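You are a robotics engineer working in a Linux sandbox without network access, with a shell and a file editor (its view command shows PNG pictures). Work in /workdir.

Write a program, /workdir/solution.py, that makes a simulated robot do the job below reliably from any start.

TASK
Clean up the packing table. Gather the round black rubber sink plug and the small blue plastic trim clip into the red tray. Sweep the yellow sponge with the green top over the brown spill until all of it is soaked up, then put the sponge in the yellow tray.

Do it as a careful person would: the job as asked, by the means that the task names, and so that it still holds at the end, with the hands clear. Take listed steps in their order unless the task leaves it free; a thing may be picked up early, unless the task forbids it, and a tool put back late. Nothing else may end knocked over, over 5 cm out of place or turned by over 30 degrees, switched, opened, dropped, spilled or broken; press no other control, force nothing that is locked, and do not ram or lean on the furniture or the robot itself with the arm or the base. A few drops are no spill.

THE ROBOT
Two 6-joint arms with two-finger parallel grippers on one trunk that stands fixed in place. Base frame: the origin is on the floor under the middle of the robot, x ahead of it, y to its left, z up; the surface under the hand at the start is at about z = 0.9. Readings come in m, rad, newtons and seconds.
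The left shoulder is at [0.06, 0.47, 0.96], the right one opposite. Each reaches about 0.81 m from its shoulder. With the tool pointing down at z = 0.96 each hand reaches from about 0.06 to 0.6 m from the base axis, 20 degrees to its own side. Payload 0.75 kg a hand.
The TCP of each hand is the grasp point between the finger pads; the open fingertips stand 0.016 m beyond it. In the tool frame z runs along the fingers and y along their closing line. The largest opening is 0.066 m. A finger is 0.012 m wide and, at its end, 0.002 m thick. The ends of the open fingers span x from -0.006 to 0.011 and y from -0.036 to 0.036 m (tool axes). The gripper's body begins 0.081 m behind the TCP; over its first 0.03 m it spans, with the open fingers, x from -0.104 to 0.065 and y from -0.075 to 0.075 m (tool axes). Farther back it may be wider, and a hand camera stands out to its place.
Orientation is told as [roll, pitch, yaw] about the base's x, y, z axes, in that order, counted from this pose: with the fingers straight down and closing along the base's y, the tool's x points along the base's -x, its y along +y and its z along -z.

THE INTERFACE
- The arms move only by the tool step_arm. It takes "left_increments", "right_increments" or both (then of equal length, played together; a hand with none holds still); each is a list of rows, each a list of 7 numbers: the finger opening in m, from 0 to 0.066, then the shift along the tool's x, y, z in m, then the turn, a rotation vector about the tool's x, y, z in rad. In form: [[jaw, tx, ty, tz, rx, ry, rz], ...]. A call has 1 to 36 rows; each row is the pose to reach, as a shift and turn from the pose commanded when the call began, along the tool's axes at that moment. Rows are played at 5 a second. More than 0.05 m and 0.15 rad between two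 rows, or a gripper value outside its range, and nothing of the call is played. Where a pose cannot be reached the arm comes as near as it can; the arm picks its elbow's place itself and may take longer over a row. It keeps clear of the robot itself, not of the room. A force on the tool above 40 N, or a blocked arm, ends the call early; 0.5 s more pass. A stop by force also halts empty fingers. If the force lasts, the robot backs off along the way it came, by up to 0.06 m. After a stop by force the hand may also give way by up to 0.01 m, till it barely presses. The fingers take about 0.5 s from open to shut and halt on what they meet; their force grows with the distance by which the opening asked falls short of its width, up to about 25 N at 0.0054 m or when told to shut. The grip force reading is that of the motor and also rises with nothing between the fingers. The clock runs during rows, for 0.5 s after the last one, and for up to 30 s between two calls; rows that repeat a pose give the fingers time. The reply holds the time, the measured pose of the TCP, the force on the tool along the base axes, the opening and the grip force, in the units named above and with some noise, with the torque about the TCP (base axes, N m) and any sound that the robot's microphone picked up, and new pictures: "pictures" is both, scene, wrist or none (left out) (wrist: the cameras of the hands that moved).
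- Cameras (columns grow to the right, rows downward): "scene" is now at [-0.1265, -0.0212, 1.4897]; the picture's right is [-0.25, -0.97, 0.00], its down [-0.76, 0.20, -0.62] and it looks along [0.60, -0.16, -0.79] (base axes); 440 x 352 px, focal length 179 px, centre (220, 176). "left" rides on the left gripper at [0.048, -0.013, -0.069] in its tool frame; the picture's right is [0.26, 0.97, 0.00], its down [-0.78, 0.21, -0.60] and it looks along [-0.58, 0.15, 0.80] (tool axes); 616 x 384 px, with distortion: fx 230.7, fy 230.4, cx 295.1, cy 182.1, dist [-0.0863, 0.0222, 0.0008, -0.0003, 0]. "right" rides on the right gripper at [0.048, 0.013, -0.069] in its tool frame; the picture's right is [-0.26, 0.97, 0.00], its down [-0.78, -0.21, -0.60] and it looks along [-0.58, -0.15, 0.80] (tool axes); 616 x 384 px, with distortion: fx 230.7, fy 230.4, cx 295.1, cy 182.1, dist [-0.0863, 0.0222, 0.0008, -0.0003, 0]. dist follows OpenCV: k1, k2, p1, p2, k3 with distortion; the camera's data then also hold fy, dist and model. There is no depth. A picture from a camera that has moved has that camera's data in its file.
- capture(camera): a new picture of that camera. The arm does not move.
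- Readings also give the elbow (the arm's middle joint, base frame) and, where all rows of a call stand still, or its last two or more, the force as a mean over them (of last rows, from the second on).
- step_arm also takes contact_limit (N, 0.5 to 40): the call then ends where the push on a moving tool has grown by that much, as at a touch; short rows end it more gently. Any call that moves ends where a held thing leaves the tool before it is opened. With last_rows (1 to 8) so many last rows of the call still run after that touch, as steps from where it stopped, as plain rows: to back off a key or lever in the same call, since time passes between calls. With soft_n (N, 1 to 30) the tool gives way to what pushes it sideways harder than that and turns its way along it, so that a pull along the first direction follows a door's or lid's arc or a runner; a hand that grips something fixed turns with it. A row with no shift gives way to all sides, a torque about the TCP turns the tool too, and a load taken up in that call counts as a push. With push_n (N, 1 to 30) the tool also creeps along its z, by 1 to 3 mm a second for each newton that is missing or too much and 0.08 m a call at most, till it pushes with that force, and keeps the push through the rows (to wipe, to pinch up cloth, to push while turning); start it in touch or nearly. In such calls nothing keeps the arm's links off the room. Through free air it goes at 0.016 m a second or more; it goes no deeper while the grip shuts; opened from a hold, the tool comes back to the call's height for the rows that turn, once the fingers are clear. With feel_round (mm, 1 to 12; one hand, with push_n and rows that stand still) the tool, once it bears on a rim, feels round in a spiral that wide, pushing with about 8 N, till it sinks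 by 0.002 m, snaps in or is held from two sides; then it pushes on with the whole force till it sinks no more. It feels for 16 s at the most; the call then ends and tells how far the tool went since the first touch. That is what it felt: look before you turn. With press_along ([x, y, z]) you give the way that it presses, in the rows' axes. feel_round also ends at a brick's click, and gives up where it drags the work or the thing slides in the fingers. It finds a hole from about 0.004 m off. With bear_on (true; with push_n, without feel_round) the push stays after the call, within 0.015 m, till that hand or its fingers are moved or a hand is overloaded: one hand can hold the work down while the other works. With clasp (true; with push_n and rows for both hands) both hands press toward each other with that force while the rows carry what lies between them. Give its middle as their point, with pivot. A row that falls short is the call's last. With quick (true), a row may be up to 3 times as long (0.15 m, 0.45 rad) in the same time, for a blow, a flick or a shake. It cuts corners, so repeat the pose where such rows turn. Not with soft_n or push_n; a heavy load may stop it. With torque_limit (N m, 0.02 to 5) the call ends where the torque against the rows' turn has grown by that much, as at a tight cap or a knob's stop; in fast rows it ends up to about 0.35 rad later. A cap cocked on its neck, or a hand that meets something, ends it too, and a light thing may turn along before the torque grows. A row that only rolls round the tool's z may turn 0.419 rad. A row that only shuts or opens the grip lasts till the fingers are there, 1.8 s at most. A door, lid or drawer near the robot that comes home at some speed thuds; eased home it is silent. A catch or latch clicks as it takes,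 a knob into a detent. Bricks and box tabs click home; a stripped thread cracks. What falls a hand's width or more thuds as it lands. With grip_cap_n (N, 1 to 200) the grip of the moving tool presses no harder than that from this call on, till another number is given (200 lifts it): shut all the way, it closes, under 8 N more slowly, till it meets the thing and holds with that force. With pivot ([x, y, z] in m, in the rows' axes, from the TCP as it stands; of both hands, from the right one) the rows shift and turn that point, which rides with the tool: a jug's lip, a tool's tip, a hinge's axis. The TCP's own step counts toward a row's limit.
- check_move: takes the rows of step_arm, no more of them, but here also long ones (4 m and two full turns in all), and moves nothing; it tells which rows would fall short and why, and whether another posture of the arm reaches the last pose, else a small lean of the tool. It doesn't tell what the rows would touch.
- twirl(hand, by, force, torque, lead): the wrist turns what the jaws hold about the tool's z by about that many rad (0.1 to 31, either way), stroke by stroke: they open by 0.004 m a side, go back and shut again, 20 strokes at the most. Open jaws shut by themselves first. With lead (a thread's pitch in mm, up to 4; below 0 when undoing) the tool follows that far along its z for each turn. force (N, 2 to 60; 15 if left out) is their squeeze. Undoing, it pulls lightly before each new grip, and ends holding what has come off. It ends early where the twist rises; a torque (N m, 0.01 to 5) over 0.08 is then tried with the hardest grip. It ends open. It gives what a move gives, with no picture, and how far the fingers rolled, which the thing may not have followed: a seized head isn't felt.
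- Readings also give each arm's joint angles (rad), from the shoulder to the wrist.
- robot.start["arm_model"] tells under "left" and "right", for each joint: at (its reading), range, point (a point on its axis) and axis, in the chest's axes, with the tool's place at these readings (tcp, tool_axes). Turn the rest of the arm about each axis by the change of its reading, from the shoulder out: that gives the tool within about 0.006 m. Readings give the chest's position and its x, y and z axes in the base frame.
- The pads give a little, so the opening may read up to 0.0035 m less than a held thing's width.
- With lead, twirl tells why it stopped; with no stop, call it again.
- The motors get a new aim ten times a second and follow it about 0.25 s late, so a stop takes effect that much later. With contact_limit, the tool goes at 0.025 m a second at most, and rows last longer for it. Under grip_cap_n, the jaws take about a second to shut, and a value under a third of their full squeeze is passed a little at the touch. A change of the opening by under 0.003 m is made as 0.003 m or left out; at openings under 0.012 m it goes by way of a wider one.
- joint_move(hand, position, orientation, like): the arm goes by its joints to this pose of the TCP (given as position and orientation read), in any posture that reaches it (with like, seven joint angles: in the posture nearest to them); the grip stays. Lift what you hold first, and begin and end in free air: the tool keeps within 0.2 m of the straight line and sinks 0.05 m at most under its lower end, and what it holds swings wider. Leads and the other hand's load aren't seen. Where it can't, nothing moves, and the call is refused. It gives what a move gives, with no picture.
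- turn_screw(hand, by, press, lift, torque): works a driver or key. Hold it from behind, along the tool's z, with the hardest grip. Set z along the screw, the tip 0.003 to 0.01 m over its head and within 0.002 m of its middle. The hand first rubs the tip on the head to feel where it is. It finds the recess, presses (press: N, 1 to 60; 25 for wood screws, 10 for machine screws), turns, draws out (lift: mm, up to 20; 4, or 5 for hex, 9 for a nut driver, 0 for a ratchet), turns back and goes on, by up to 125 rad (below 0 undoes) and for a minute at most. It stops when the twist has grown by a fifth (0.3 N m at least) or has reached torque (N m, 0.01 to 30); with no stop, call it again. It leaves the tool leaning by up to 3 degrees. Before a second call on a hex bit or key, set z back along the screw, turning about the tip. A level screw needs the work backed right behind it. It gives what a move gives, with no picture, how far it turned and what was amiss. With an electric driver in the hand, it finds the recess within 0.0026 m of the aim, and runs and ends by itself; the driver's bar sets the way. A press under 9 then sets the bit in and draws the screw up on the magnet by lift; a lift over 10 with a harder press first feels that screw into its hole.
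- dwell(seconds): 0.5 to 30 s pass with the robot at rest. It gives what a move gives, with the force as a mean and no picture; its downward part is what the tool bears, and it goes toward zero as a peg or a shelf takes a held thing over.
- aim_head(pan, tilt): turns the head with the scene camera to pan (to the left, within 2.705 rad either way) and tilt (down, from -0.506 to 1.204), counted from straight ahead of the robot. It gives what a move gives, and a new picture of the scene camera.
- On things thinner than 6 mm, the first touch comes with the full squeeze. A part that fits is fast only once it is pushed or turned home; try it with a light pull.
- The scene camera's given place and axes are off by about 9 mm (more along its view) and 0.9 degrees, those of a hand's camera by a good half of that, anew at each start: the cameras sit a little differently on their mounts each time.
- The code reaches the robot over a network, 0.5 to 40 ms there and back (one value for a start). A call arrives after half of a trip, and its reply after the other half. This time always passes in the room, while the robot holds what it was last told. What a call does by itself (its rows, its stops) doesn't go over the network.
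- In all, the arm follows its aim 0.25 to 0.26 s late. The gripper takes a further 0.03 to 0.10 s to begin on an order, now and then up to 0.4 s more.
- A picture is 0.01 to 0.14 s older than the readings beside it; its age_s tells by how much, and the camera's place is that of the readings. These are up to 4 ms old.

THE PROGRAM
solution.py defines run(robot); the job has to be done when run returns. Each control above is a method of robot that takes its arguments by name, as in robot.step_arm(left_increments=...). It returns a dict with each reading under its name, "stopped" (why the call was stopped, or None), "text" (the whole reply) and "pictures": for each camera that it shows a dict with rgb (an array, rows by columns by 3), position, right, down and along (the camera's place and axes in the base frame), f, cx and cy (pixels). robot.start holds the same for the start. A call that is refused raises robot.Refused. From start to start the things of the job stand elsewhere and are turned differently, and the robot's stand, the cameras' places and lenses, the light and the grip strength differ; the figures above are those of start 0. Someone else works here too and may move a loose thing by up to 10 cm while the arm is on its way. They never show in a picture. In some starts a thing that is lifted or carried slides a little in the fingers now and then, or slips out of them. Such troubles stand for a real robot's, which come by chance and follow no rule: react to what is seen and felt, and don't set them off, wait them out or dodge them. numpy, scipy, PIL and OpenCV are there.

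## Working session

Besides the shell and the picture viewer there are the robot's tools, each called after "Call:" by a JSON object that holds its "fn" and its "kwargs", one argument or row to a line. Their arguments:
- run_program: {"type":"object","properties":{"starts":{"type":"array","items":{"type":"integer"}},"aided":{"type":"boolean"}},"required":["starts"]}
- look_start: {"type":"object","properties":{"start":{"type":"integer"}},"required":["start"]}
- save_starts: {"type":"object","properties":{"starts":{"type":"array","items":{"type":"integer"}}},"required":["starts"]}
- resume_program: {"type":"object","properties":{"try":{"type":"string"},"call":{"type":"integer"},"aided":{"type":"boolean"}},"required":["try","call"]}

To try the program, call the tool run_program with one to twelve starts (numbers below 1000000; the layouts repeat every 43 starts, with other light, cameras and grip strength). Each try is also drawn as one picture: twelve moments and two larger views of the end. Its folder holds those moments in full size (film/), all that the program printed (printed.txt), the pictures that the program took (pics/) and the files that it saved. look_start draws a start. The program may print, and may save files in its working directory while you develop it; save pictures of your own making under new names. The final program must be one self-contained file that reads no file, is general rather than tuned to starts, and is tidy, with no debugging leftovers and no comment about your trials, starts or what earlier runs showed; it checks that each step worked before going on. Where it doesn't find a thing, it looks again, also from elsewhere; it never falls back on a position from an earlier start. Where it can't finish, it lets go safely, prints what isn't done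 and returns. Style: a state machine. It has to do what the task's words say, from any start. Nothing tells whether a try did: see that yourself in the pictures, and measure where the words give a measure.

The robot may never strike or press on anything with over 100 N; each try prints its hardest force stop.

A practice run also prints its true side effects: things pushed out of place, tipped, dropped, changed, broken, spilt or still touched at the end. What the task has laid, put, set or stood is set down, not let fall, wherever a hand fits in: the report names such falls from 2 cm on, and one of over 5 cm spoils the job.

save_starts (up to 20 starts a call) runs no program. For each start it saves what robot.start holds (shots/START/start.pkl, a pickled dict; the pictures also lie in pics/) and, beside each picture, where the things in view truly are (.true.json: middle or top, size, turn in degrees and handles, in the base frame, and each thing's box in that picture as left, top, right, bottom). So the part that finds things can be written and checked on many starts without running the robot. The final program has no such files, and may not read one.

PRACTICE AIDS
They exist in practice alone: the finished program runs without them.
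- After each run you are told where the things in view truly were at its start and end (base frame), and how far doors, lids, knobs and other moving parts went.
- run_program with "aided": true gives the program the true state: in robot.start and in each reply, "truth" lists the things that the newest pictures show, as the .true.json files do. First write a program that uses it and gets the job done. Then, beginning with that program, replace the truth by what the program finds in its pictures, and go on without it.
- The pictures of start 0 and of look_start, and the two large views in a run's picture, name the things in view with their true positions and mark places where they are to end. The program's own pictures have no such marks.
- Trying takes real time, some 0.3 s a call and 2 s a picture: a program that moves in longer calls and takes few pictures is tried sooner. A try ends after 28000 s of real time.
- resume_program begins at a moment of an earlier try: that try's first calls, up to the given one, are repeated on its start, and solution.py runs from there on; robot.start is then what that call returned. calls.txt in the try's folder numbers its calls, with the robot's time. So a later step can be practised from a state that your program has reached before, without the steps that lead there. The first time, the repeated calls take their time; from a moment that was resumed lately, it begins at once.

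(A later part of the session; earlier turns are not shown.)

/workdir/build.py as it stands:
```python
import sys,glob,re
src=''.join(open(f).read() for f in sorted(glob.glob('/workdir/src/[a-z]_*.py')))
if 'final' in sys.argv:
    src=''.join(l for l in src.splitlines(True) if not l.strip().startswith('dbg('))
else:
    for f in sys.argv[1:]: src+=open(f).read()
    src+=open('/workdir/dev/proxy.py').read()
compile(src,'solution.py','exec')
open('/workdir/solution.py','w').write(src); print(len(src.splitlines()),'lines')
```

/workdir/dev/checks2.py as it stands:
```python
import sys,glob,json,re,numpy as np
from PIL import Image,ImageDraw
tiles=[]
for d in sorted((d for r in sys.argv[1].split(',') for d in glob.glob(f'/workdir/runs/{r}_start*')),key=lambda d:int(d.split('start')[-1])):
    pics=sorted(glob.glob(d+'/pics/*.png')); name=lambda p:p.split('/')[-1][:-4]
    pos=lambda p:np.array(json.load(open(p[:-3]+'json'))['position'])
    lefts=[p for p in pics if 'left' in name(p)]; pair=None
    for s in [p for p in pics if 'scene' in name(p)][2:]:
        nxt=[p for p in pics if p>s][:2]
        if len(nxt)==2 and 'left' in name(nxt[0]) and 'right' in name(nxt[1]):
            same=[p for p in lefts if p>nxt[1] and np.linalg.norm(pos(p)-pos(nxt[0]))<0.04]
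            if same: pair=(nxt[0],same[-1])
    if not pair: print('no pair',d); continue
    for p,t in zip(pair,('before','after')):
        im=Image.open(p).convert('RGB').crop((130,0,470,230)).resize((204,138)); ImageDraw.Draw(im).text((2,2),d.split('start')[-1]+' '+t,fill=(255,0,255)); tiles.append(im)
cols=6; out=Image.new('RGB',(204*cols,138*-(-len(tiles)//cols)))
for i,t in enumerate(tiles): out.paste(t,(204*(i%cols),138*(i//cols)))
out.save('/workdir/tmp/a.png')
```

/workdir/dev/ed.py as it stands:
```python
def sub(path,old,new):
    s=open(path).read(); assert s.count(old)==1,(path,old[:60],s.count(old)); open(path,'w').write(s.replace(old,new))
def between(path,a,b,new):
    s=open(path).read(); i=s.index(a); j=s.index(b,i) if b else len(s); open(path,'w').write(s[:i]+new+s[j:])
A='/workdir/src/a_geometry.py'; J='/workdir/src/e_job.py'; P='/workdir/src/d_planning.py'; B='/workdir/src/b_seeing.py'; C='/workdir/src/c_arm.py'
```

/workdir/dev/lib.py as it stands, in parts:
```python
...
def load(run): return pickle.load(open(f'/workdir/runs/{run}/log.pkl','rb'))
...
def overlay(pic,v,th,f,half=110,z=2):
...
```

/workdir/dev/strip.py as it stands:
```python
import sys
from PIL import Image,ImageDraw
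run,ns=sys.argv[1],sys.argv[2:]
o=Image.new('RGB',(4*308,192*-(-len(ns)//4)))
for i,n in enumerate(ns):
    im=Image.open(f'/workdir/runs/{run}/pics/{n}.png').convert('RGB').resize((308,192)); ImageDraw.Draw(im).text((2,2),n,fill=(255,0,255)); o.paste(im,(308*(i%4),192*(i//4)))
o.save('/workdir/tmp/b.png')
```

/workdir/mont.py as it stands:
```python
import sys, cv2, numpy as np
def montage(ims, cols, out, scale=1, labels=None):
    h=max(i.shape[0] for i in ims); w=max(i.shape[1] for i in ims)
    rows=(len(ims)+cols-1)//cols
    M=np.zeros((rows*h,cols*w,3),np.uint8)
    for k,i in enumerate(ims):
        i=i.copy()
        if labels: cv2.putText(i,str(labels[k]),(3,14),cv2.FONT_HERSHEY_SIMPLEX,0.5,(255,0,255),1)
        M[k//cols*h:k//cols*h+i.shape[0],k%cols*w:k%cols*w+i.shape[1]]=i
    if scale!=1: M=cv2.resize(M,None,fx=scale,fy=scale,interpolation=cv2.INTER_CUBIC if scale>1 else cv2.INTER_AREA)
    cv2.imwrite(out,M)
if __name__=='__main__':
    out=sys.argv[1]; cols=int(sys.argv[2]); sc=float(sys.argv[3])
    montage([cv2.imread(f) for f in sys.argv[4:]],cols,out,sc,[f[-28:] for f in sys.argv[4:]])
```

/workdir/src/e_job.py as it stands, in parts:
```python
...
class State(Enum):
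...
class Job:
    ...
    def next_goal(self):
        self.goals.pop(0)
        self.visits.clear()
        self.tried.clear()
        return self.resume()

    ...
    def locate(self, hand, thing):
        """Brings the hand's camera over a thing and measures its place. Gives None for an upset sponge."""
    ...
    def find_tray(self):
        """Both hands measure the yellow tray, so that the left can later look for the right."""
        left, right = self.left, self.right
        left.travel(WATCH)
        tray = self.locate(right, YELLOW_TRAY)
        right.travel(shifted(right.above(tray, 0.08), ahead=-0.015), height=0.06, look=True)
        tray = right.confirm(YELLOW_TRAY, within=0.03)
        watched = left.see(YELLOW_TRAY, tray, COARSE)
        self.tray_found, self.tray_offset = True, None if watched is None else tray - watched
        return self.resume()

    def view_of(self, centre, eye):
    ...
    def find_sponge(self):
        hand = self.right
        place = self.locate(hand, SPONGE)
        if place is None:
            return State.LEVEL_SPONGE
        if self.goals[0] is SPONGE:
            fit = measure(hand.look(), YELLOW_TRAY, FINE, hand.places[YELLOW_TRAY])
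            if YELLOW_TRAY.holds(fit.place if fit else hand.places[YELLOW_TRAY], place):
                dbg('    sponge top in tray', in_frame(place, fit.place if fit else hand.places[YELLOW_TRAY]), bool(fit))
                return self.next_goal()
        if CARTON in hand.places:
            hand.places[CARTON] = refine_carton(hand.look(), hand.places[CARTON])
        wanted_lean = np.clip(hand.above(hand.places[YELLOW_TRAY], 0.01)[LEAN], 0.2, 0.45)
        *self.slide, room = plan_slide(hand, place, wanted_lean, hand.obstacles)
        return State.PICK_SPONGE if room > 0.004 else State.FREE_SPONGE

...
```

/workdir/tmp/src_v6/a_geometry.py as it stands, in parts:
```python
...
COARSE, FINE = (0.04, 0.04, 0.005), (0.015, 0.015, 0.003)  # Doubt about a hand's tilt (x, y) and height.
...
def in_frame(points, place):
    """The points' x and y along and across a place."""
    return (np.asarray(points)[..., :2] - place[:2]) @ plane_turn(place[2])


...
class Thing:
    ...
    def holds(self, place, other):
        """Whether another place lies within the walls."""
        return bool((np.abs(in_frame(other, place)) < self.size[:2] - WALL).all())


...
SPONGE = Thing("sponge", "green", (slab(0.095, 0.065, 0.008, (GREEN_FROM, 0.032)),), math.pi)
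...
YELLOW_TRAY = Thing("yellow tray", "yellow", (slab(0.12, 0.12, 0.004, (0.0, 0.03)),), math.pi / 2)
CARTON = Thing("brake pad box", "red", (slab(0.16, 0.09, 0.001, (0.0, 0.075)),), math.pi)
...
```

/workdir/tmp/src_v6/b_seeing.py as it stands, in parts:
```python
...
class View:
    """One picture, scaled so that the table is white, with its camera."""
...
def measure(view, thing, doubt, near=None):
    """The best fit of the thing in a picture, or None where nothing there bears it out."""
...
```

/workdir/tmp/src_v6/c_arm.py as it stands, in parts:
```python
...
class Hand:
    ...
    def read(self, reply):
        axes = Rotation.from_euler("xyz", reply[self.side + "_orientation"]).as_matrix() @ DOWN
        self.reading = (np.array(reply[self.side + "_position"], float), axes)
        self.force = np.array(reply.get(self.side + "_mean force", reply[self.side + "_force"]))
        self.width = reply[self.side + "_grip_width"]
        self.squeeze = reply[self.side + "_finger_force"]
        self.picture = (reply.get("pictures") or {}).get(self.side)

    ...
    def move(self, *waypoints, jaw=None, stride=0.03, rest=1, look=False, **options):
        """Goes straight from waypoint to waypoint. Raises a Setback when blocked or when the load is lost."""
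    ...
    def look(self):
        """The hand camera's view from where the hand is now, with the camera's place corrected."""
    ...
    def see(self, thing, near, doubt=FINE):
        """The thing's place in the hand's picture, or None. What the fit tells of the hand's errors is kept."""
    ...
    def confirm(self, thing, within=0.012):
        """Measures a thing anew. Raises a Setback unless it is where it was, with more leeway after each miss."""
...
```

View /workdir/tmp/a.png

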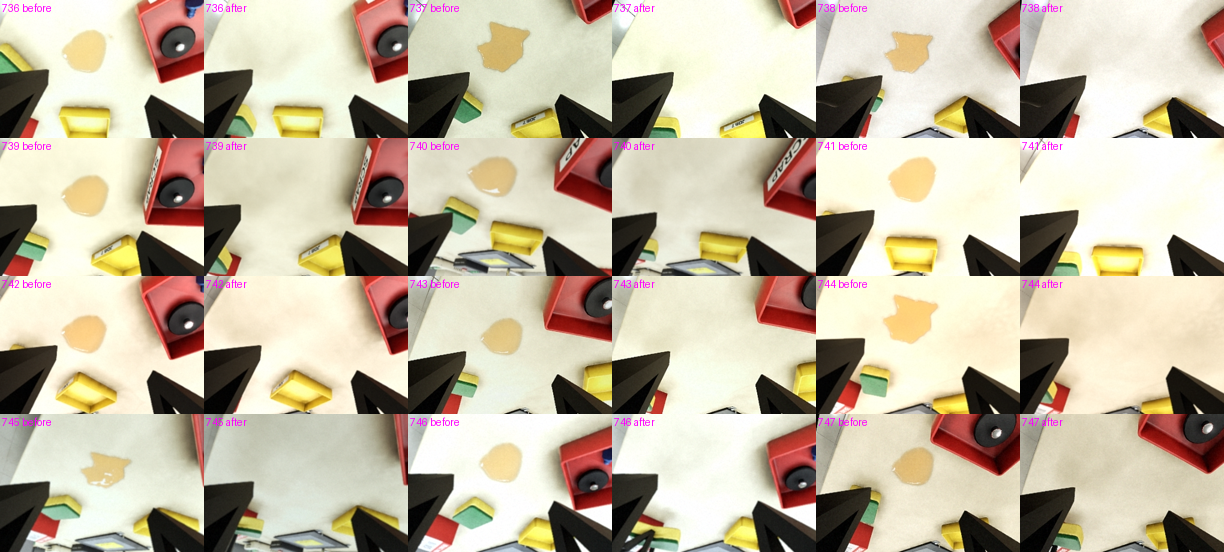

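View /workdir/tmp/b.png

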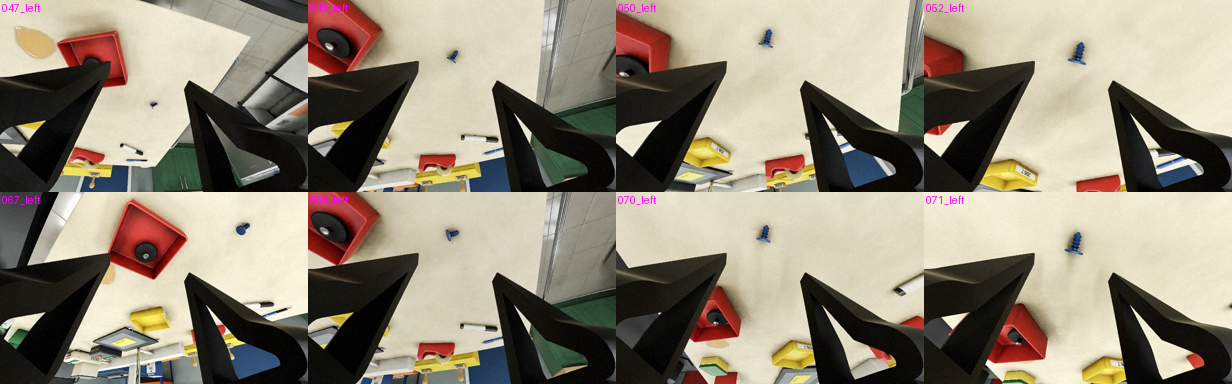

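Call:
{"fn": "run_program", "kwargs": {
  "starts": [748,749,750,751,752,753,754,755,756,757,758,759]
}}

```text
start 748: the program ran to its end; ended at 283 s after 158 calls; force stops 0; side effects: none; picture: runs/097_start748/film.png
truly, at the start (base frame, m): trim clip middle [0.336, 0.311, 0.909], turned -5.0 degrees; parts tray middle [0.451, 0.25, 0.92], turned -137.0 degrees; sink plug middle [0.627, 0.201, 0.91], turned -107.0 degrees; sponge middle [0.353, -0.188, 0.916]; parts tray middle [0.544, -0.135, 0.915], turned -25.0 degrees; brake pad box middle [0.38, -0.35, 0.937], turned -86.0 degrees
truly, at the end (base frame, m): trim clip middle [0.428, 0.262, 0.913], turned -47.0 degrees; parts tray middle [0.45, 0.25, 0.92], turned -138.0 degrees; sink plug middle [0.472, 0.253, 0.914], turned -82.0 degrees; sponge middle [0.541, -0.135, 0.92]; parts tray middle [0.544, -0.135, 0.915], turned -25.0 degrees; fuel filter box middle [0.38, -0.53, 0.97], turned -98.0 degrees; brake pad box middle [0.38, -0.35, 0.937], turned -86.0 degrees; parts tray middle [0.37, -0.75, 0.93], turned -90.0 degrees
truly, parts that move: top packing table drawer slides from 0 (shut) to 336 (open) mm: 0 at the start, 0 to 0 on the way, 0 at the end; second packing table drawer slides from 0 (shut) to 336 (open) mm: 0 at the start, 0 to 0 on the way, 0 at the end; scanner clear key slides from 0 (shut) to 4 (open) mm: -0 at the start, -0 to -0 on the way, -0 at the end
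The job is done.

start 749: the program ran to its end; ended at 288 s after 149 calls; force stops 0; side effects: none; picture: runs/097_start749/film.png
truly, at the start (base frame, m): trim clip middle [0.31, 0.103, 0.909], turned 83.0 degrees; parts tray middle [0.42, 0.102, 0.92], turned 136.0 degrees; sink plug middle [0.642, 0.207, 0.91], turned -97.0 degrees; sponge middle [0.381, -0.245, 0.916]; parts tray middle [0.577, -0.169, 0.915], turned 113.0 degrees; brake pad box middle [0.38, -0.4, 0.937], turned -86.0 degrees
truly, at the end (base frame, m): trim clip middle [0.4, 0.11, 0.913], turned 149.0 degrees; parts tray middle [0.424, 0.101, 0.92], turned 136.0 degrees; sink plug middle [0.451, 0.106, 0.914], turned -77.0 degrees; sponge middle [0.579, -0.17, 0.92]; parts tray middle [0.576, -0.169, 0.915], turned 113.0 degrees; fuel filter box middle [0.38, -0.58, 0.97], turned -98.0 degrees; brake pad box middle [0.38, -0.4, 0.937], turned -86.0 degrees; parts tray middle [0.37, -0.8, 0.93], turned -90.0 degrees
truly, parts that move: top packing table drawer slides from 0 (shut) to 336 (open) mm: 0 at the start, 0 to 0 on the way, 0 at the end; scanner clear key slides from 0 (shut) to 4 (open) mm: -0 at the start, -0 to -0 on the way, -0 at the end; second packing table drawer slides from 0 (shut) to 336 (open) mm: 0 at the start, 0 to 0 on the way, 0 at the end
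PICK_PART: the trim clip is not where it was
The job is done.

start 750: the program ran to its end; ended at 287 s after 151 calls; force stops 0; side effects: none; picture: runs/097_start750/film.png
truly, at the start (base frame, m): parts tray middle [0.383, 0.127, 0.92], turned 178.0 degrees; sink plug middle [0.503, 0.118, 0.91], turned 5.0 degrees; sponge middle [0.379, -0.186, 0.916]; parts tray middle [0.575, -0.059, 0.915], turned 32.0 degrees; brake pad box middle [0.43, -0.35, 0.937], turned -86.0 degrees
truly, at the end (base frame, m): trim clip middle [0.385, 0.158, 0.913], turned 96.0 degrees; parts tray middle [0.381, 0.126, 0.92], turned 178.0 degrees; sink plug middle [0.401, 0.111, 0.914], turned -17.0 degrees; sponge middle [0.575, -0.058, 0.92]; parts tray middle [0.575, -0.059, 0.915], turned 32.0 degrees; fuel filter box middle [0.43, -0.53, 0.97], turned -98.0 degrees; brake pad box middle [0.43, -0.35, 0.937], turned -86.0 degrees; parts tray middle [0.42, -0.75, 0.93], turned -90.0 degrees
truly, parts that move: top packing table drawer slides from 0 (shut) to 336 (open) mm: 0 at the start, 0 to 0 on the way, 0 at the end; second packing table drawer slides from 0 (shut) to 336 (open) mm: 0 at the start, 0 to 0 on the way, 0 at the end
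PICK_PART: the trim clip is not where it was
The job is done.

start 751: the program ran to its end; ended at 287 s after 148 calls; force stops 0; side effects: none; picture: runs/097_start751/film.png
truly, at the start (base frame, m): trim clip middle [0.479, 0.193, 0.909], turned 127.0 degrees; parts tray middle [0.417, 0.072, 0.92], turned -140.0 degrees; sink plug middle [0.566, 0.021, 0.91], turned 89.0 degrees; sponge middle [0.46, -0.298, 0.916]; parts tray middle [0.62, -0.147, 0.915], turned 144.0 degrees; brake pad box middle [0.38, -0.45, 0.937], turned -86.0 degrees
truly, at the end (base frame, m): trim clip middle [0.397, 0.087, 0.913], turned 127.0 degrees; parts tray middle [0.417, 0.069, 0.92], turned -141.0 degrees; sink plug middle [0.442, 0.071, 0.914], turned 133.0 degrees; sponge middle [0.623, -0.144, 0.92]; parts tray middle [0.62, -0.147, 0.915], turned 144.0 degrees; brake pad box middle [0.38, -0.45, 0.937], turned -86.0 degrees; fuel filter box middle [0.38, -0.63, 0.97], turned -98.0 degrees
truly, parts that move: top packing table drawer slides from 0 (shut) to 336 (open) mm: 0 at the start, 0 to 0 on the way, 0 at the end; scanner clear key slides from 0 (shut) to 4 (open) mm: -0 at the start, -0 to -0 on the way, -0 at the end; second packing table drawer slides from 0 (shut) to 336 (open) mm: 0 at the start, 0 to 0 on the way, 0 at the end
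The job is done.

start 752: the program ran to its end; ended at 506 s after 321 calls; force stops 0; side effects: none; picture: runs/097_start752/film.png
truly, at the start (base frame, m): trim clip middle [0.38, 0.125, 0.909], turned -7.0 degrees; parts tray middle [0.488, 0.161, 0.92], turned -89.0 degrees; sink plug middle [0.538, -0.017, 0.91], turned 109.0 degrees; sponge middle [0.432, -0.273, 0.916]; parts tray middle [0.562, -0.161, 0.915], turned -98.0 degrees; brake pad box middle [0.38, -0.45, 0.937], turned -86.0 degrees
truly, at the end (base frame, m): trim clip middle [0.47, 0.17, 0.913], turned -8.0 degrees; parts tray middle [0.493, 0.164, 0.92], turned -89.0 degrees; sink plug middle [0.506, 0.147, 0.914], turned 87.0 degrees; sponge middle [0.544, -0.188, 0.92]; parts tray middle [0.546, -0.188, 0.915], turned -99.0 degrees; brake pad box middle [0.38, -0.45, 0.937], turned -86.0 degrees; fuel filter box middle [0.38, -0.63, 0.97], turned -98.0 degrees
truly, parts that move: top packing table drawer slides from 0 (shut) to 336 (open) mm: 0 at the start, 0 to 0 on the way, 0 at the end; second packing table drawer slides from 0 (shut) to 336 (open) mm: 0 at the start, 0 to 0 on the way, 0 at the end
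STOW_SPONGE: the yellow tray is not where it was
The job is done.

start 753: the program ran to its end; ended at 274 s after 150 calls; force stops 0; side effects: none; picture: runs/097_start753/film.png
truly, at the start (base frame, m): trim clip middle [0.366, 0.198, 0.909], turned -159.0 degrees; parts tray middle [0.423, 0.079, 0.92], turned -157.0 degrees; sink plug middle [0.655, 0.194, 0.91], turned 164.0 degrees; sponge middle [0.448, -0.155, 0.916]; parts tray middle [0.637, -0.135, 0.915], turned 11.0 degrees; brake pad box middle [0.43, -0.4, 0.937], turned -86.0 degrees
truly, at the end (base frame, m): trim clip middle [0.412, 0.115, 0.912], turned 93.0 degrees; parts tray middle [0.424, 0.092, 0.92], turned -158.0 degrees; sink plug middle [0.449, 0.086, 0.914], turned 163.0 degrees; sponge middle [0.637, -0.133, 0.92]; parts tray middle [0.637, -0.135, 0.915], turned 11.0 degrees; fuel filter box middle [0.43, -0.58, 0.97], turned -98.0 degrees; brake pad box middle [0.43, -0.4, 0.937], turned -86.0 degrees; parts tray middle [0.42, -0.8, 0.93], turned -90.0 degrees
truly, parts that move: top packing table drawer slides from 0 (shut) to 336 (open) mm: 0 at the start, 0 to 0 on the way, 0 at the end; scanner clear key slides from 0 (shut) to 4 (open) mm: -0 at the start, -0 to -0 on the way, -0 at the end; second packing table drawer slides from 0 (shut) to 336 (open) mm: 0 at the start, 0 to 0 on the way, 0 at the end
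The job is done.

start 754: the program ran to its end; ended at 315 s after 176 calls; force stops 0; side effects: none; picture: runs/097_start754/film.png
truly, at the start (base frame, m): trim clip middle [0.322, 0.262, 0.909], turned -142.0 degrees; parts tray middle [0.472, 0.12, 0.92], turned 94.0 degrees; sink plug middle [0.658, 0.244, 0.91], turned 44.0 degrees; sponge middle [0.301, -0.133, 0.916]; parts tray middle [0.561, -0.082, 0.915], turned 67.0 degrees; brake pad box middle [0.38, -0.35, 0.937], turned -86.0 degrees
truly, at the end (base frame, m): trim clip middle [0.451, 0.126, 0.913], turned -177.0 degrees; parts tray middle [0.476, 0.121, 0.92], turned 94.0 degrees; sink plug middle [0.491, 0.113, 0.914], turned 20.0 degrees; sponge middle [0.557, -0.078, 0.92]; parts tray middle [0.56, -0.082, 0.915], turned 68.0 degrees; fuel filter box middle [0.38, -0.53, 0.97], turned -98.0 degrees; brake pad box middle [0.38, -0.35, 0.937], turned -86.0 degrees; parts tray middle [0.37, -0.75, 0.93], turned -90.0 degrees
truly, parts that move: top packing table drawer slides from 0 (shut) to 336 (open) mm: 0 at the start, 0 to 0 on the way, 0 at the end; second packing table drawer slides from 0 (shut) to 336 (open) mm: 0 at the start, 0 to 0 on the way, 0 at the end
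PICK_PART: the sink plug is not where it was
The job is done.

start 755: the program ran to its end; ended at 296 s after 158 calls; force stops 0; side effects: none; picture: runs/097_start755/film.png
truly, at the start (base frame, m): trim clip middle [0.508, 0.309, 0.909], turned 138.0 degrees; parts tray middle [0.375, 0.093, 0.92], turned 33.0 degrees; sink plug middle [0.629, 0.077, 0.91], turned 65.0 degrees; sponge middle [0.362, -0.218, 0.916]; parts tray middle [0.634, -0.143, 0.915], turned -92.0 degrees; brake pad box middle [0.43, -0.4, 0.937], turned -86.0 degrees
truly, at the end (base frame, m): trim clip middle [0.349, 0.071, 0.913], turned -133.0 degrees; parts tray middle [0.377, 0.087, 0.92], turned 32.0 degrees; sink plug middle [0.393, 0.088, 0.914], turned 87.0 degrees; sponge middle [0.689, -0.119, 0.92]; parts tray middle [0.685, -0.116, 0.915], turned -92.0 degrees; fuel filter box middle [0.43, -0.58, 0.97], turned -98.0 degrees; brake pad box middle [0.43, -0.4, 0.937], turned -86.0 degrees; parts tray middle [0.42, -0.8, 0.93], turned -90.0 degrees
truly, parts that move: top packing table drawer slides from 0 (shut) to 336 (open) mm: 0 at the start, 0 to 0 on the way, 0 at the end; scanner clear key slides from 0 (shut) to 4 (open) mm: -0 at the start, -0 to -0 on the way, -0 at the end; second packing table drawer slides from 0 (shut) to 336 (open) mm: 0 at the start, 0 to 0 on the way, 0 at the end
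FIND_TRAY: the yellow tray is not where it was
The job is done.

start 756: the program ran to its end; ended at 280 s after 160 calls; force stops 0; side effects: none; picture: runs/097_start756/film.png
truly, at the start (base frame, m): trim clip middle [0.534, 0.175, 0.909], turned 143.0 degrees; parts tray middle [0.404, 0.092, 0.92], turned -123.0 degrees; sink plug middle [0.494, 0.27, 0.91], turned -140.0 degrees; sponge middle [0.374, -0.249, 0.916]; parts tray middle [0.552, -0.193, 0.915], turned -170.0 degrees; brake pad box middle [0.43, -0.4, 0.937], turned -86.0 degrees
truly, at the end (base frame, m): trim clip middle [0.382, 0.109, 0.913], turned 151.0 degrees; parts tray middle [0.41, 0.101, 0.92], turned -119.0 degrees; sink plug middle [0.42, 0.077, 0.914], turned 169.0 degrees; sponge middle [0.551, -0.193, 0.92]; parts tray middle [0.552, -0.193, 0.915], turned -170.0 degrees; fuel filter box middle [0.43, -0.58, 0.97], turned -98.0 degrees; brake pad box middle [0.43, -0.4, 0.937], turned -86.0 degrees; parts tray middle [0.42, -0.8, 0.93], turned -90.0 degrees
truly, parts that move: top packing table drawer slides from 0 (shut) to 336 (open) mm: 0 at the start, 0 to 0 on the way, 0 at the end; scanner clear key slides from 0 (shut) to 4 (open) mm: -0 at the start, -0 to -0 on the way, -0 at the end; second packing table drawer slides from 0 (shut) to 336 (open) mm: 0 at the start, 0 to 0 on the way, 0 at the end
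The job is done.

start 757: the program ran to its end; ended at 293 s after 157 calls; force stops 0; side effects: none; picture: runs/097_start757/film.png
truly, at the start (base frame, m): trim clip middle [0.428, 0.298, 0.909], turned 86.0 degrees; parts tray middle [0.421, 0.144, 0.92], turned -158.0 degrees; sink plug middle [0.546, 0.17, 0.91], turned -168.0 degrees; sponge middle [0.387, -0.178, 0.916]; parts tray middle [0.547, -0.08, 0.915], turned -100.0 degrees; brake pad box middle [0.38, -0.35, 0.937], turned -86.0 degrees
truly, at the end (base frame, m): trim clip middle [0.403, 0.166, 0.913], turned 113.0 degrees; parts tray middle [0.421, 0.145, 0.92], turned -157.0 degrees; sink plug middle [0.44, 0.135, 0.914], turned -157.0 degrees; sponge middle [0.548, -0.077, 0.92]; parts tray middle [0.547, -0.08, 0.915], turned -100.0 degrees; fuel filter box middle [0.38, -0.53, 0.97], turned -98.0 degrees; brake pad box middle [0.38, -0.35, 0.937], turned -86.0 degrees; parts tray middle [0.37, -0.75, 0.93], turned -90.0 degrees
truly, parts that move: top packing table drawer slides from 0 (shut) to 336 (open) mm: 0 at the start, 0 to 0 on the way, 0 at the end; second packing table drawer slides from 0 (shut) to 336 (open) mm: 0 at the start, 0 to 0 on the way, 0 at the end
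PICK_PART: the sink plug is not where it was
The job is done.

start 758: the program ran to its end; ended at 261 s after 142 calls; force stops 0; side effects: none; picture: runs/097_start758/film.png
truly, at the start (base frame, m): trim clip middle [0.327, 0.187, 0.909], turned 85.0 degrees; parts tray middle [0.396, 0.082, 0.92], turned -172.0 degrees; sink plug middle [0.702, 0.094, 0.91], turned -43.0 degrees; sponge middle [0.348, -0.189, 0.916]; parts tray middle [0.584, -0.227, 0.915], turned -29.0 degrees; brake pad box middle [0.43, -0.4, 0.937], turned -86.0 degrees
truly, at the end (base frame, m): trim clip middle [0.391, 0.102, 0.913], turned 95.0 degrees; parts tray middle [0.405, 0.082, 0.92], turned -172.0 degrees; sink plug middle [0.412, 0.071, 0.914], turned -50.0 degrees; sponge middle [0.584, -0.227, 0.92]; parts tray middle [0.584, -0.227, 0.915], turned -29.0 degrees; fuel filter box middle [0.43, -0.58, 0.97], turned -98.0 degrees; brake pad box middle [0.43, -0.4, 0.937], turned -86.0 degrees; parts tray middle [0.42, -0.8, 0.93], turned -90.0 degrees
truly, parts that move: top packing table drawer slides from 0 (shut) to 336 (open) mm: 0 at the start, 0 to 0 on the way, 0 at the end; scanner clear key slides from 0 (shut) to 4 (open) mm: -0 at the start, -0 to -0 on the way, -0 at the end; second packing table drawer slides from 0 (shut) to 336 (open) mm: 0 at the start, 0 to 0 on the way, 0 at the end
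The job is done.

start 759: the program ran to its end; ended at 344 s after 174 calls; force stops 0; side effects: none; picture: runs/097_start759/film.png
truly, at the start (base frame, m): trim clip middle [0.405, 0.131, 0.909], turned -54.0 degrees; parts tray middle [0.483, -0.137, 0.92], turned 96.0 degrees; sink plug middle [0.644, -0.133, 0.91], turned 51.0 degrees; sponge middle [0.415, -0.392, 0.916]; parts tray middle [0.676, -0.3, 0.915], turned -136.0 degrees; brake pad box middle [0.43, -0.6, 0.937], turned -86.0 degrees
truly, at the end (base frame, m): trim clip middle [0.499, -0.156, 0.913], turned -57.0 degrees; parts tray middle [0.484, -0.137, 0.92], turned 94.0 degrees; sink plug middle [0.494, -0.116, 0.914], turned 70.0 degrees; sponge middle [0.676, -0.302, 0.92]; parts tray middle [0.677, -0.302, 0.915], turned -136.0 degrees; brake pad box middle [0.43, -0.6, 0.937], turned -86.0 degrees; fuel filter box middle [0.43, -0.78, 0.97], turned -98.0 degrees
truly, parts that move: top packing table drawer slides from 0 (shut) to 336 (open) mm: 0 at the start, 0 to 0 on the way, 0 at the end; second packing table drawer slides from 0 (shut) to 336 (open) mm: 0 at the start, 0 to 0 on the way, 0 at the end
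PICK_PART: the trim clip is not where it was
The job is done.
```

```bash
cd /workdir && python3 dev/checks2.py 097; ls runs/097_start752/pics | grep png | sed 's/.png//; s/_left/l/; s/_right/r/; s/_scene/s/' | tr '\n' ' '
```

```text
000l 000r 000s 001l 002r 004s 005l 006l 008l 009l 023l 044l 045l 046l 048l 049l 051l 064l 081l 084r 085r 087l 091s 092l 095r 096r 097r 100r 101r 102r 103r 104r 105r 106r 108r 109r 110r 111r 112r 113r 118r 142r 144l 147l 148r 150l 152l 153r 154l 166l 169r 177r 186r 196r 206r 220r 225r 229r 232r 233r 234r 253r 254r 257r 258r 259r 260r 261r 262r 263r 264r 265r 266r 270r 274l 275r 276l 284l 289r 307r 324r 330r 334r 336r 337r 361r 362r 
```

View /workdir/tmp/a.png

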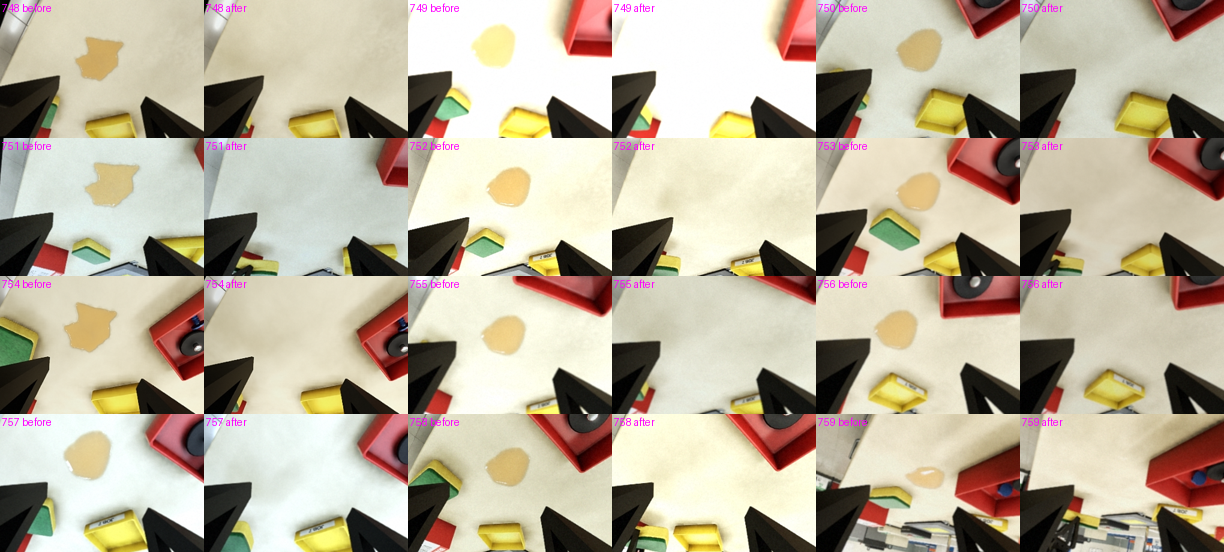

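```bash
cd /workdir && python3 dev/strip.py 097_start752 147_left 150_left 153_right 154_left 166_left 169_right 177_right 186_right 196_right 206_right 220_right 229_right 233_right 234_right 253_right 258_right 270_right 284_left 289_right 307_right 324_right 334_right 337_right 361_right
```

```text
(no output)
```

View /workdir/tmp/b.png

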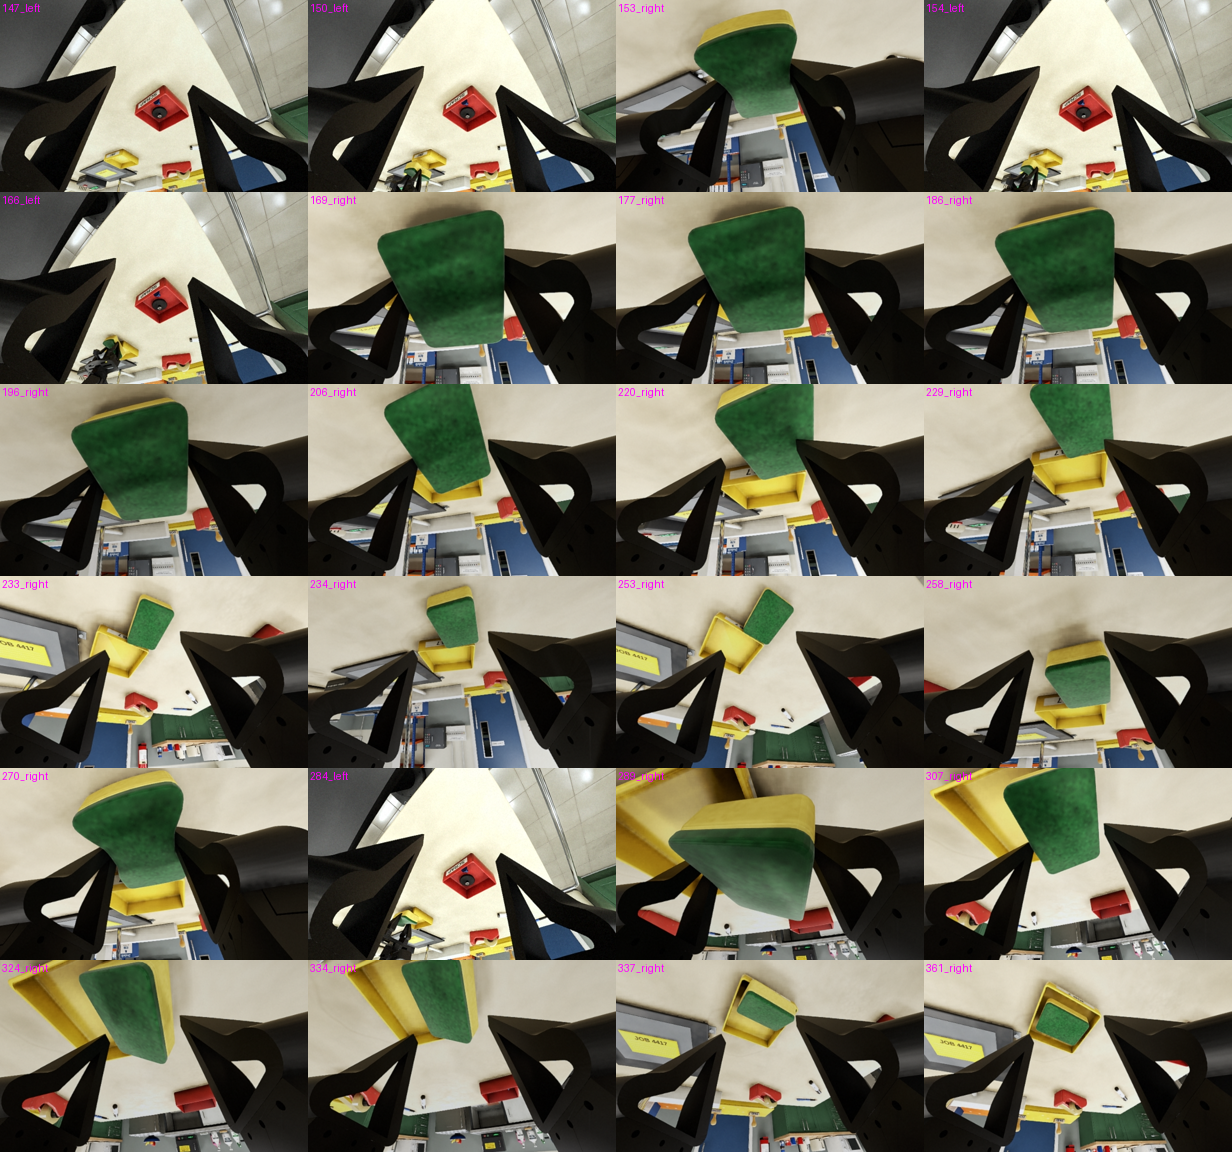

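```bash
cd /workdir && cat > tmp/w.py <<'E'
import sys
exec(open('/workdir/dev/lib.py').read())
import json
from PIL import Image
run=sys.argv[1]
def dbg(*a): print('      ',*a)
ims=[]
for n in sys.argv[2:]:
    p=json.load(open(f'runs/{run}/pics/{n}.json')); p['rgb']=np.array(Image.open(f'runs/{run}/pics/{n}.png').convert('RGB'))
    v=View(p); print(n,v.position)
    f=measure(v,YELLOW_TRAY,COARSE)
    if f: ims.append(overlay(p,v,YELLOW_TRAY,f,half=60,z=2))
montage(ims,5,'/workdir/tmp/a.png',1,sys.argv[2:])
E
python3 tmp/w.py 097_start752 081_left 147_left 150_left 152_left 154_left 166_left 274_left 276_left 284_left 085_right; grep -n "" runs/097_start752/printed.txt
```

```text
081_left [0.4187 0.2052 1.1277]
147_left [0.3004 0.2983 1.1575]
           fit yellow tray [ 0.6464 -0.1942 -0.1316] err [ 1.3 -1.5] -0.001 match 0.94 misfit 0.24 shown 0.86 belied 0.02
150_left [0.3    0.2992 1.1576]
           fit yellow tray [ 0.6172 -0.0946  2.9856] err [11.9 -6.4] 0.007 match 0.54 misfit 1.36 shown 0.79 belied 0.04
152_left [0.3011 0.3012 1.1576]
           fit yellow tray [ 0.615  -0.0919  2.9966] err [12. -6.] 0.0085 match 0.53 misfit 1.16 shown 0.79 belied 0.03
154_left [0.3009 0.3014 1.1578]
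           fit yellow tray [ 0.619  -0.1089  1.4104] err [ 9.8 -5.8] 0.002 match 0.57 misfit 1.13 shown 0.80 belied 0.03
166_left [0.3002 0.3021 1.1591]
           fit yellow tray [ 0.5444 -0.1207  1.5662] err [1.3 4.7] -0.0139 match 0.61 misfit 1.25 shown 0.41 belied 0.12
274_left [0.3004 0.3021 1.1598]
           fit yellow tray [ 0.5594 -0.1936  1.4076] err [ 1.3 -1.6] 0.0016 match 0.73 misfit 0.27 shown 0.80 belied 0.01
276_left [0.3004 0.3021 1.1598]
           fit yellow tray [ 0.5585 -0.1861  2.9777] err [ 1.9 -2.2] 0.0003 match 0.35 misfit 0.60 shown 0.89 belied 0.01
284_left [0.3004 0.3021 1.1599]
           fit yellow tray [ 0.5655 -0.1687  1.3399] err [ 4.  -5.6] -0.0049 match 0.93 misfit 0.58 shown 0.65 belied 0.03
085_right [ 0.4744 -0.2056  1.0486]
           fit yellow tray [ 0.5821 -0.1673  2.9774] err [ 3.1 -0.4] 0.0065 match 0.70 misfit 0.22 shown 0.85 belied 0.01
1:STOW_SPONGE: the yellow tray is not where it was
2:The job is done.
```

View /workdir/tmp/a.png

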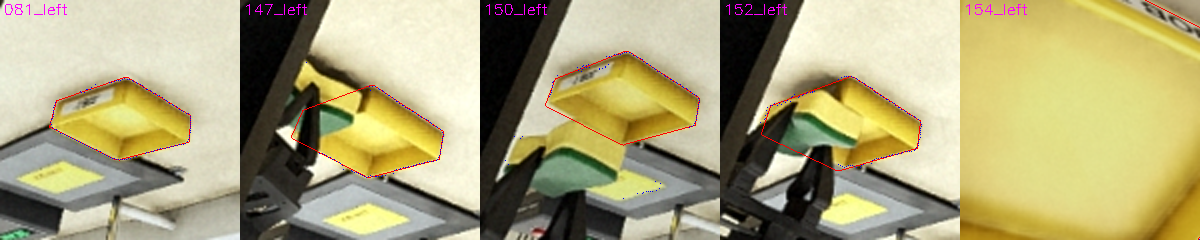

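```bash
cd /workdir && python3 tmp/w.py 097_start752 004_scene 001_left 045_left 084_right 085_right 087_left 091_scene 092_left 095_right 144_left 147_left 232_right 233_right 253_right 254_right 274_left 336_right 361_right 2>&1 | cut -c1-140; python3 dev/strip.py 097_start752 084_right 085_right 087_left 091_scene 092_left 095_right 142_right 144_left
```

```text
004_scene [-0.1174 -0.      1.4988]
           fit yellow tray [ 0.5691 -0.1821  1.4531] err [-1.1 -0. ] -0.0012 match 0.96 misfit 0.21 shown 0.87 belied 0.02
001_left [0.1722 0.4827 1.1885]
           fit yellow tray [ 0.5824 -0.2237  1.4024] err [0.  0.1] -0.0 match 0.33 misfit 0.19 shown 0.28 belied 0.00
045_left [0.4151 0.2104 1.145 ]
           fit yellow tray [ 0.4128 -0.3264  0.034 ] err [-0.9 -0.9] 0.0005 match 0.14 misfit 0.71 shown 0.31 belied 0.28
084_right [ 0.446  -0.2283  1.1366]
           fit yellow tray [ 0.5722 -0.1634  2.9687] err [ 2.8 -0.8] 0.0092 match 0.83 misfit 0.23 shown 0.97 belied 0.00
085_right [ 0.4744 -0.2056  1.0486]
           fit yellow tray [ 0.5821 -0.1673  2.9774] err [ 3.1 -0.4] 0.0065 match 0.70 misfit 0.22 shown 0.85 belied 0.01
087_left [0.2973 0.3055 1.1585]
           fit yellow tray [ 0.6459 -0.1945  1.4359] err [ 1.3 -1.4] -0.0007 match 0.94 misfit 0.22 shown 0.88 belied 0.02
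091_scene [-0.1174 -0.      1.4988]
           fit yellow tray [ 0.6437 -0.2063  1.453 ] err [-0.3  0. ] -0.0012 match 0.94 misfit 0.28 shown 0.86 belied 0.03
092_left [0.2898 0.0166 1.0944]
           fit yellow tray [ 0.6455 -0.1892  1.4224] err [ 1.3 -1.6] 0.0005 match 0.57 misfit 0.22 shown 0.43 belied 0.01
095_right [ 0.3179 -0.1456  1.1372]
           fit yellow tray [ 0.711  -0.2341  3.037 ] err [-0.  -2.3] 0.001 match 0.19 misfit 0.07 shown 0.31 belied 0.00
144_left [0.2948 0.0174 1.0919]
           fit yellow tray [ 0.6464 -0.1904  1.4276] err [ 1.1 -1.5] 0.0001 match 0.62 misfit 0.26 shown 0.48 belied 0.01
147_left [0.3004 0.2983 1.1575]
           fit yellow tray [ 0.6464 -0.1942 -0.1316] err [ 1.3 -1.5] -0.001 match 0.94 misfit 0.24 shown 0.86 belied 0.02
232_right [ 0.4525 -0.2111  1.1181]
           fit yellow tray [ 0.6593 -0.2063  2.9488] err [ 1.9 -1.2] 0.0035 match 0.84 misfit 0.30 shown 0.85 belied 0.01
233_right [ 0.4353 -0.2035  1.1252]
           fit yellow tray [ 0.661  -0.2092  2.9482] err [ 1.8 -1.4] 0.002 match 0.83 misfit 0.28 shown 0.76 belied 0.02
253_right [ 0.3773 -0.186   1.1542]
           fit yellow tray [ 0.5589 -0.2018  1.375 ] err [ 1.6 -0.4] 0.0053 match 0.91 misfit 0.33 shown 0.85 belied 0.02
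254_right [ 0.2929 -0.0981  1.0368]
           fit yellow tray [ 0.5511 -0.1947  1.3849] err [1.8 1.8] 0.0047 match 0.83 misfit 0.31 shown 0.69 belied 0.17
274_left [0.3004 0.3021 1.1598]
           fit yellow tray [ 0.5594 -0.1936  1.4076] err [ 1.3 -1.6] 0.0016 match 0.73 misfit 0.27 shown 0.80 belied 0.01
336_right [ 0.414  -0.2045  1.1328]
           fit yellow tray [ 0.5569 -0.1976  1.3659] err [ 2. -1.] 0.0052 match 0.73 misfit 0.36 shown 0.57 belied 0.00
361_right [ 0.4258 -0.2167  1.1346]
           fit yellow tray [ 0.5543 -0.1939  2.9372] err [ 2.8 -0.2] 0.0089 match 0.88 misfit 0.25 shown 0.50 belied 0.00
```

View /workdir/tmp/b.png

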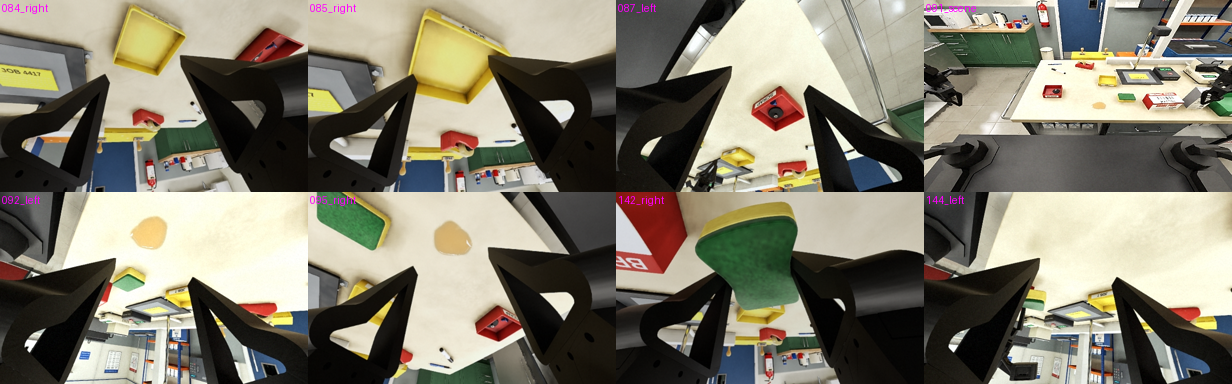

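```bash
cd /workdir && python3 - <<'E'
exec(open('/workdir/dev/ed.py').read())
sub(J,'''        """Both hands measure the yellow tray, so that the left can later look for the right."""''',
'''        """Both hands measure the yellow tray while it stays put, so that the left can later look for the right."""''')
sub(J,'''        watched = left.see(YELLOW_TRAY, tray, COARSE)
''','''        watched = left.see(YELLOW_TRAY, tray, COARSE)
        right.move(look=True)
        right.confirm(YELLOW_TRAY)
''')
between(J,'''        place = self.locate(hand, SPONGE)
        if place is None:''','''        if CARTON in hand.places:
            hand.places[CARTON] = refine''','''        place = self.locate(hand, SPONGE)
        if self.goals[0] is SPONGE:
            fit = measure(hand.look(), YELLOW_TRAY, FINE, hand.places[YELLOW_TRAY])
            tray = hand.places[YELLOW_TRAY] = fit.place if fit else hand.places[YELLOW_TRAY]
            if place is not None and YELLOW_TRAY.holds(tray, place):
                dbg('    sponge top in tray', in_frame(place, tray), bool(fit))
                return self.next_goal()
        if place is None:
            return State.LEVEL_SPONGE
''')
E
python3 build.py; python3 - <<'E'
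import re,glob,numpy as np
o=[]
for f in glob.glob('/workdir/runs/0[6-8]*/trace.txt'):
    t=open(f).read()
    for m in re.finditer(r'STATE FIND_TRAY(.*?)STATE',t,re.S):
        s=re.findall(r'see yellow tray  \[(.*?)\]',m[1])
        if len(s)>=3 and 'SETBACK' not in m[1]:
            a,b=(np.array(x.split(),float) for x in s[-2:]); o.append((np.hypot(*(a-b)[:2]),f.split('/')[-2]))
o.sort(); print(len(o),np.percentile([x[0] for x in o],[50,90,97]),o[-5:])
E
```

```text
1640 lines
84 [0.01318236 0.03081298 0.04457504] [(np.float64(0.042569942447694215), '070_start382'), (np.float64(0.04354090031223512), '066_start357'), (np.float64(0.0455686295602578), '067_start357'), (np.float64(0.04807202928939029), '065_start348'), (np.float64(0.05330009380854791), '070_start391')]
```

Call:
{"fn": "run_program", "kwargs": {
  "starts": [752,743,755]
}}

```text
start 752: the program ran to its end; ended at 286 s after 155 calls; force stops 0; side effects: none; picture: runs/098_start752/film.png
truly, at the start (base frame, m): trim clip middle [0.38, 0.125, 0.909], turned -7.0 degrees; parts tray middle [0.488, 0.161, 0.92], turned -89.0 degrees; sink plug middle [0.538, -0.017, 0.91], turned 109.0 degrees; sponge middle [0.432, -0.273, 0.916]; parts tray middle [0.562, -0.161, 0.915], turned -98.0 degrees; brake pad box middle [0.38, -0.45, 0.937], turned -86.0 degrees
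truly, at the end (base frame, m): trim clip middle [0.473, 0.169, 0.913], turned -6.0 degrees; parts tray middle [0.495, 0.162, 0.92], turned -89.0 degrees; sink plug middle [0.507, 0.144, 0.914], turned 85.0 degrees; sponge middle [0.563, -0.163, 0.92]; parts tray middle [0.562, -0.161, 0.915], turned -98.0 degrees; brake pad box middle [0.38, -0.45, 0.937], turned -86.0 degrees; fuel filter box middle [0.38, -0.63, 0.97], turned -98.0 degrees
truly, parts that move: top packing table drawer slides from 0 (shut) to 336 (open) mm: 0 at the start, 0 to 0 on the way, 0 at the end; second packing table drawer slides from 0 (shut) to 336 (open) mm: 0 at the start, 0 to 0 on the way, 0 at the end
The job is done.

start 743: the program ran to its end; ended at 269 s after 145 calls; force stops 0; side effects: none; picture: runs/098_start743/film.png
truly, at the start (base frame, m): trim clip middle [0.317, 0.248, 0.909], turned 75.0 degrees; parts tray middle [0.392, 0.039, 0.92], turned 125.0 degrees; sink plug middle [0.571, 0.037, 0.91], turned -6.0 degrees; sponge middle [0.368, -0.282, 0.916]; parts tray middle [0.597, -0.106, 0.915], turned 66.0 degrees; brake pad box middle [0.38, -0.45, 0.937], turned -86.0 degrees
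truly, at the end (base frame, m): trim clip middle [0.373, 0.06, 0.913], turned 131.0 degrees; parts tray middle [0.393, 0.044, 0.92], turned 126.0 degrees; sink plug middle [0.413, 0.038, 0.914], turned 40.0 degrees; sponge middle [0.601, -0.104, 0.92]; parts tray middle [0.597, -0.107, 0.915], turned 66.0 degrees; brake pad box middle [0.38, -0.45, 0.937], turned -86.0 degrees; fuel filter box middle [0.38, -0.63, 0.97], turned -98.0 degrees
truly, parts that move: top packing table drawer slides from 0 (shut) to 336 (open) mm: 0 at the start, 0 to 0 on the way, 0 at the end; second packing table drawer slides from 0 (shut) to 336 (open) mm: 0 at the start, 0 to 0 on the way, 0 at the end
The job is done.

start 755: the program ran to its end; ended at 281 s after 147 calls; force stops 0; side effects: none; picture: runs/098_start755/film.png
truly, at the start (base frame, m): trim clip middle [0.508, 0.309, 0.909], turned 138.0 degrees; parts tray middle [0.375, 0.093, 0.92], turned 33.0 degrees; sink plug middle [0.629, 0.077, 0.91], turned 65.0 degrees; sponge middle [0.362, -0.218, 0.916]; parts tray middle [0.634, -0.143, 0.915], turned -92.0 degrees; brake pad box middle [0.43, -0.4, 0.937], turned -86.0 degrees
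truly, at the end (base frame, m): trim clip middle [0.348, 0.071, 0.913], turned -139.0 degrees; parts tray middle [0.376, 0.086, 0.92], turned 32.0 degrees; sink plug middle [0.395, 0.088, 0.914], turned 86.0 degrees; sponge middle [0.636, -0.145, 0.92]; parts tray middle [0.631, -0.143, 0.915], turned -92.0 degrees; fuel filter box middle [0.43, -0.58, 0.97], turned -98.0 degrees; brake pad box middle [0.43, -0.4, 0.937], turned -86.0 degrees; parts tray middle [0.42, -0.8, 0.93], turned -90.0 degrees
truly, parts that move: top packing table drawer slides from 0 (shut) to 336 (open) mm: 0 at the start, 0 to 0 on the way, 0 at the end; scanner clear key slides from 0 (shut) to 4 (open) mm: -0 at the start, -0 to -0 on the way, -0 at the end; second packing table drawer slides from 0 (shut) to 336 (open) mm: 0 at the start, 0 to 0 on the way, 0 at the end
The job is done.
```

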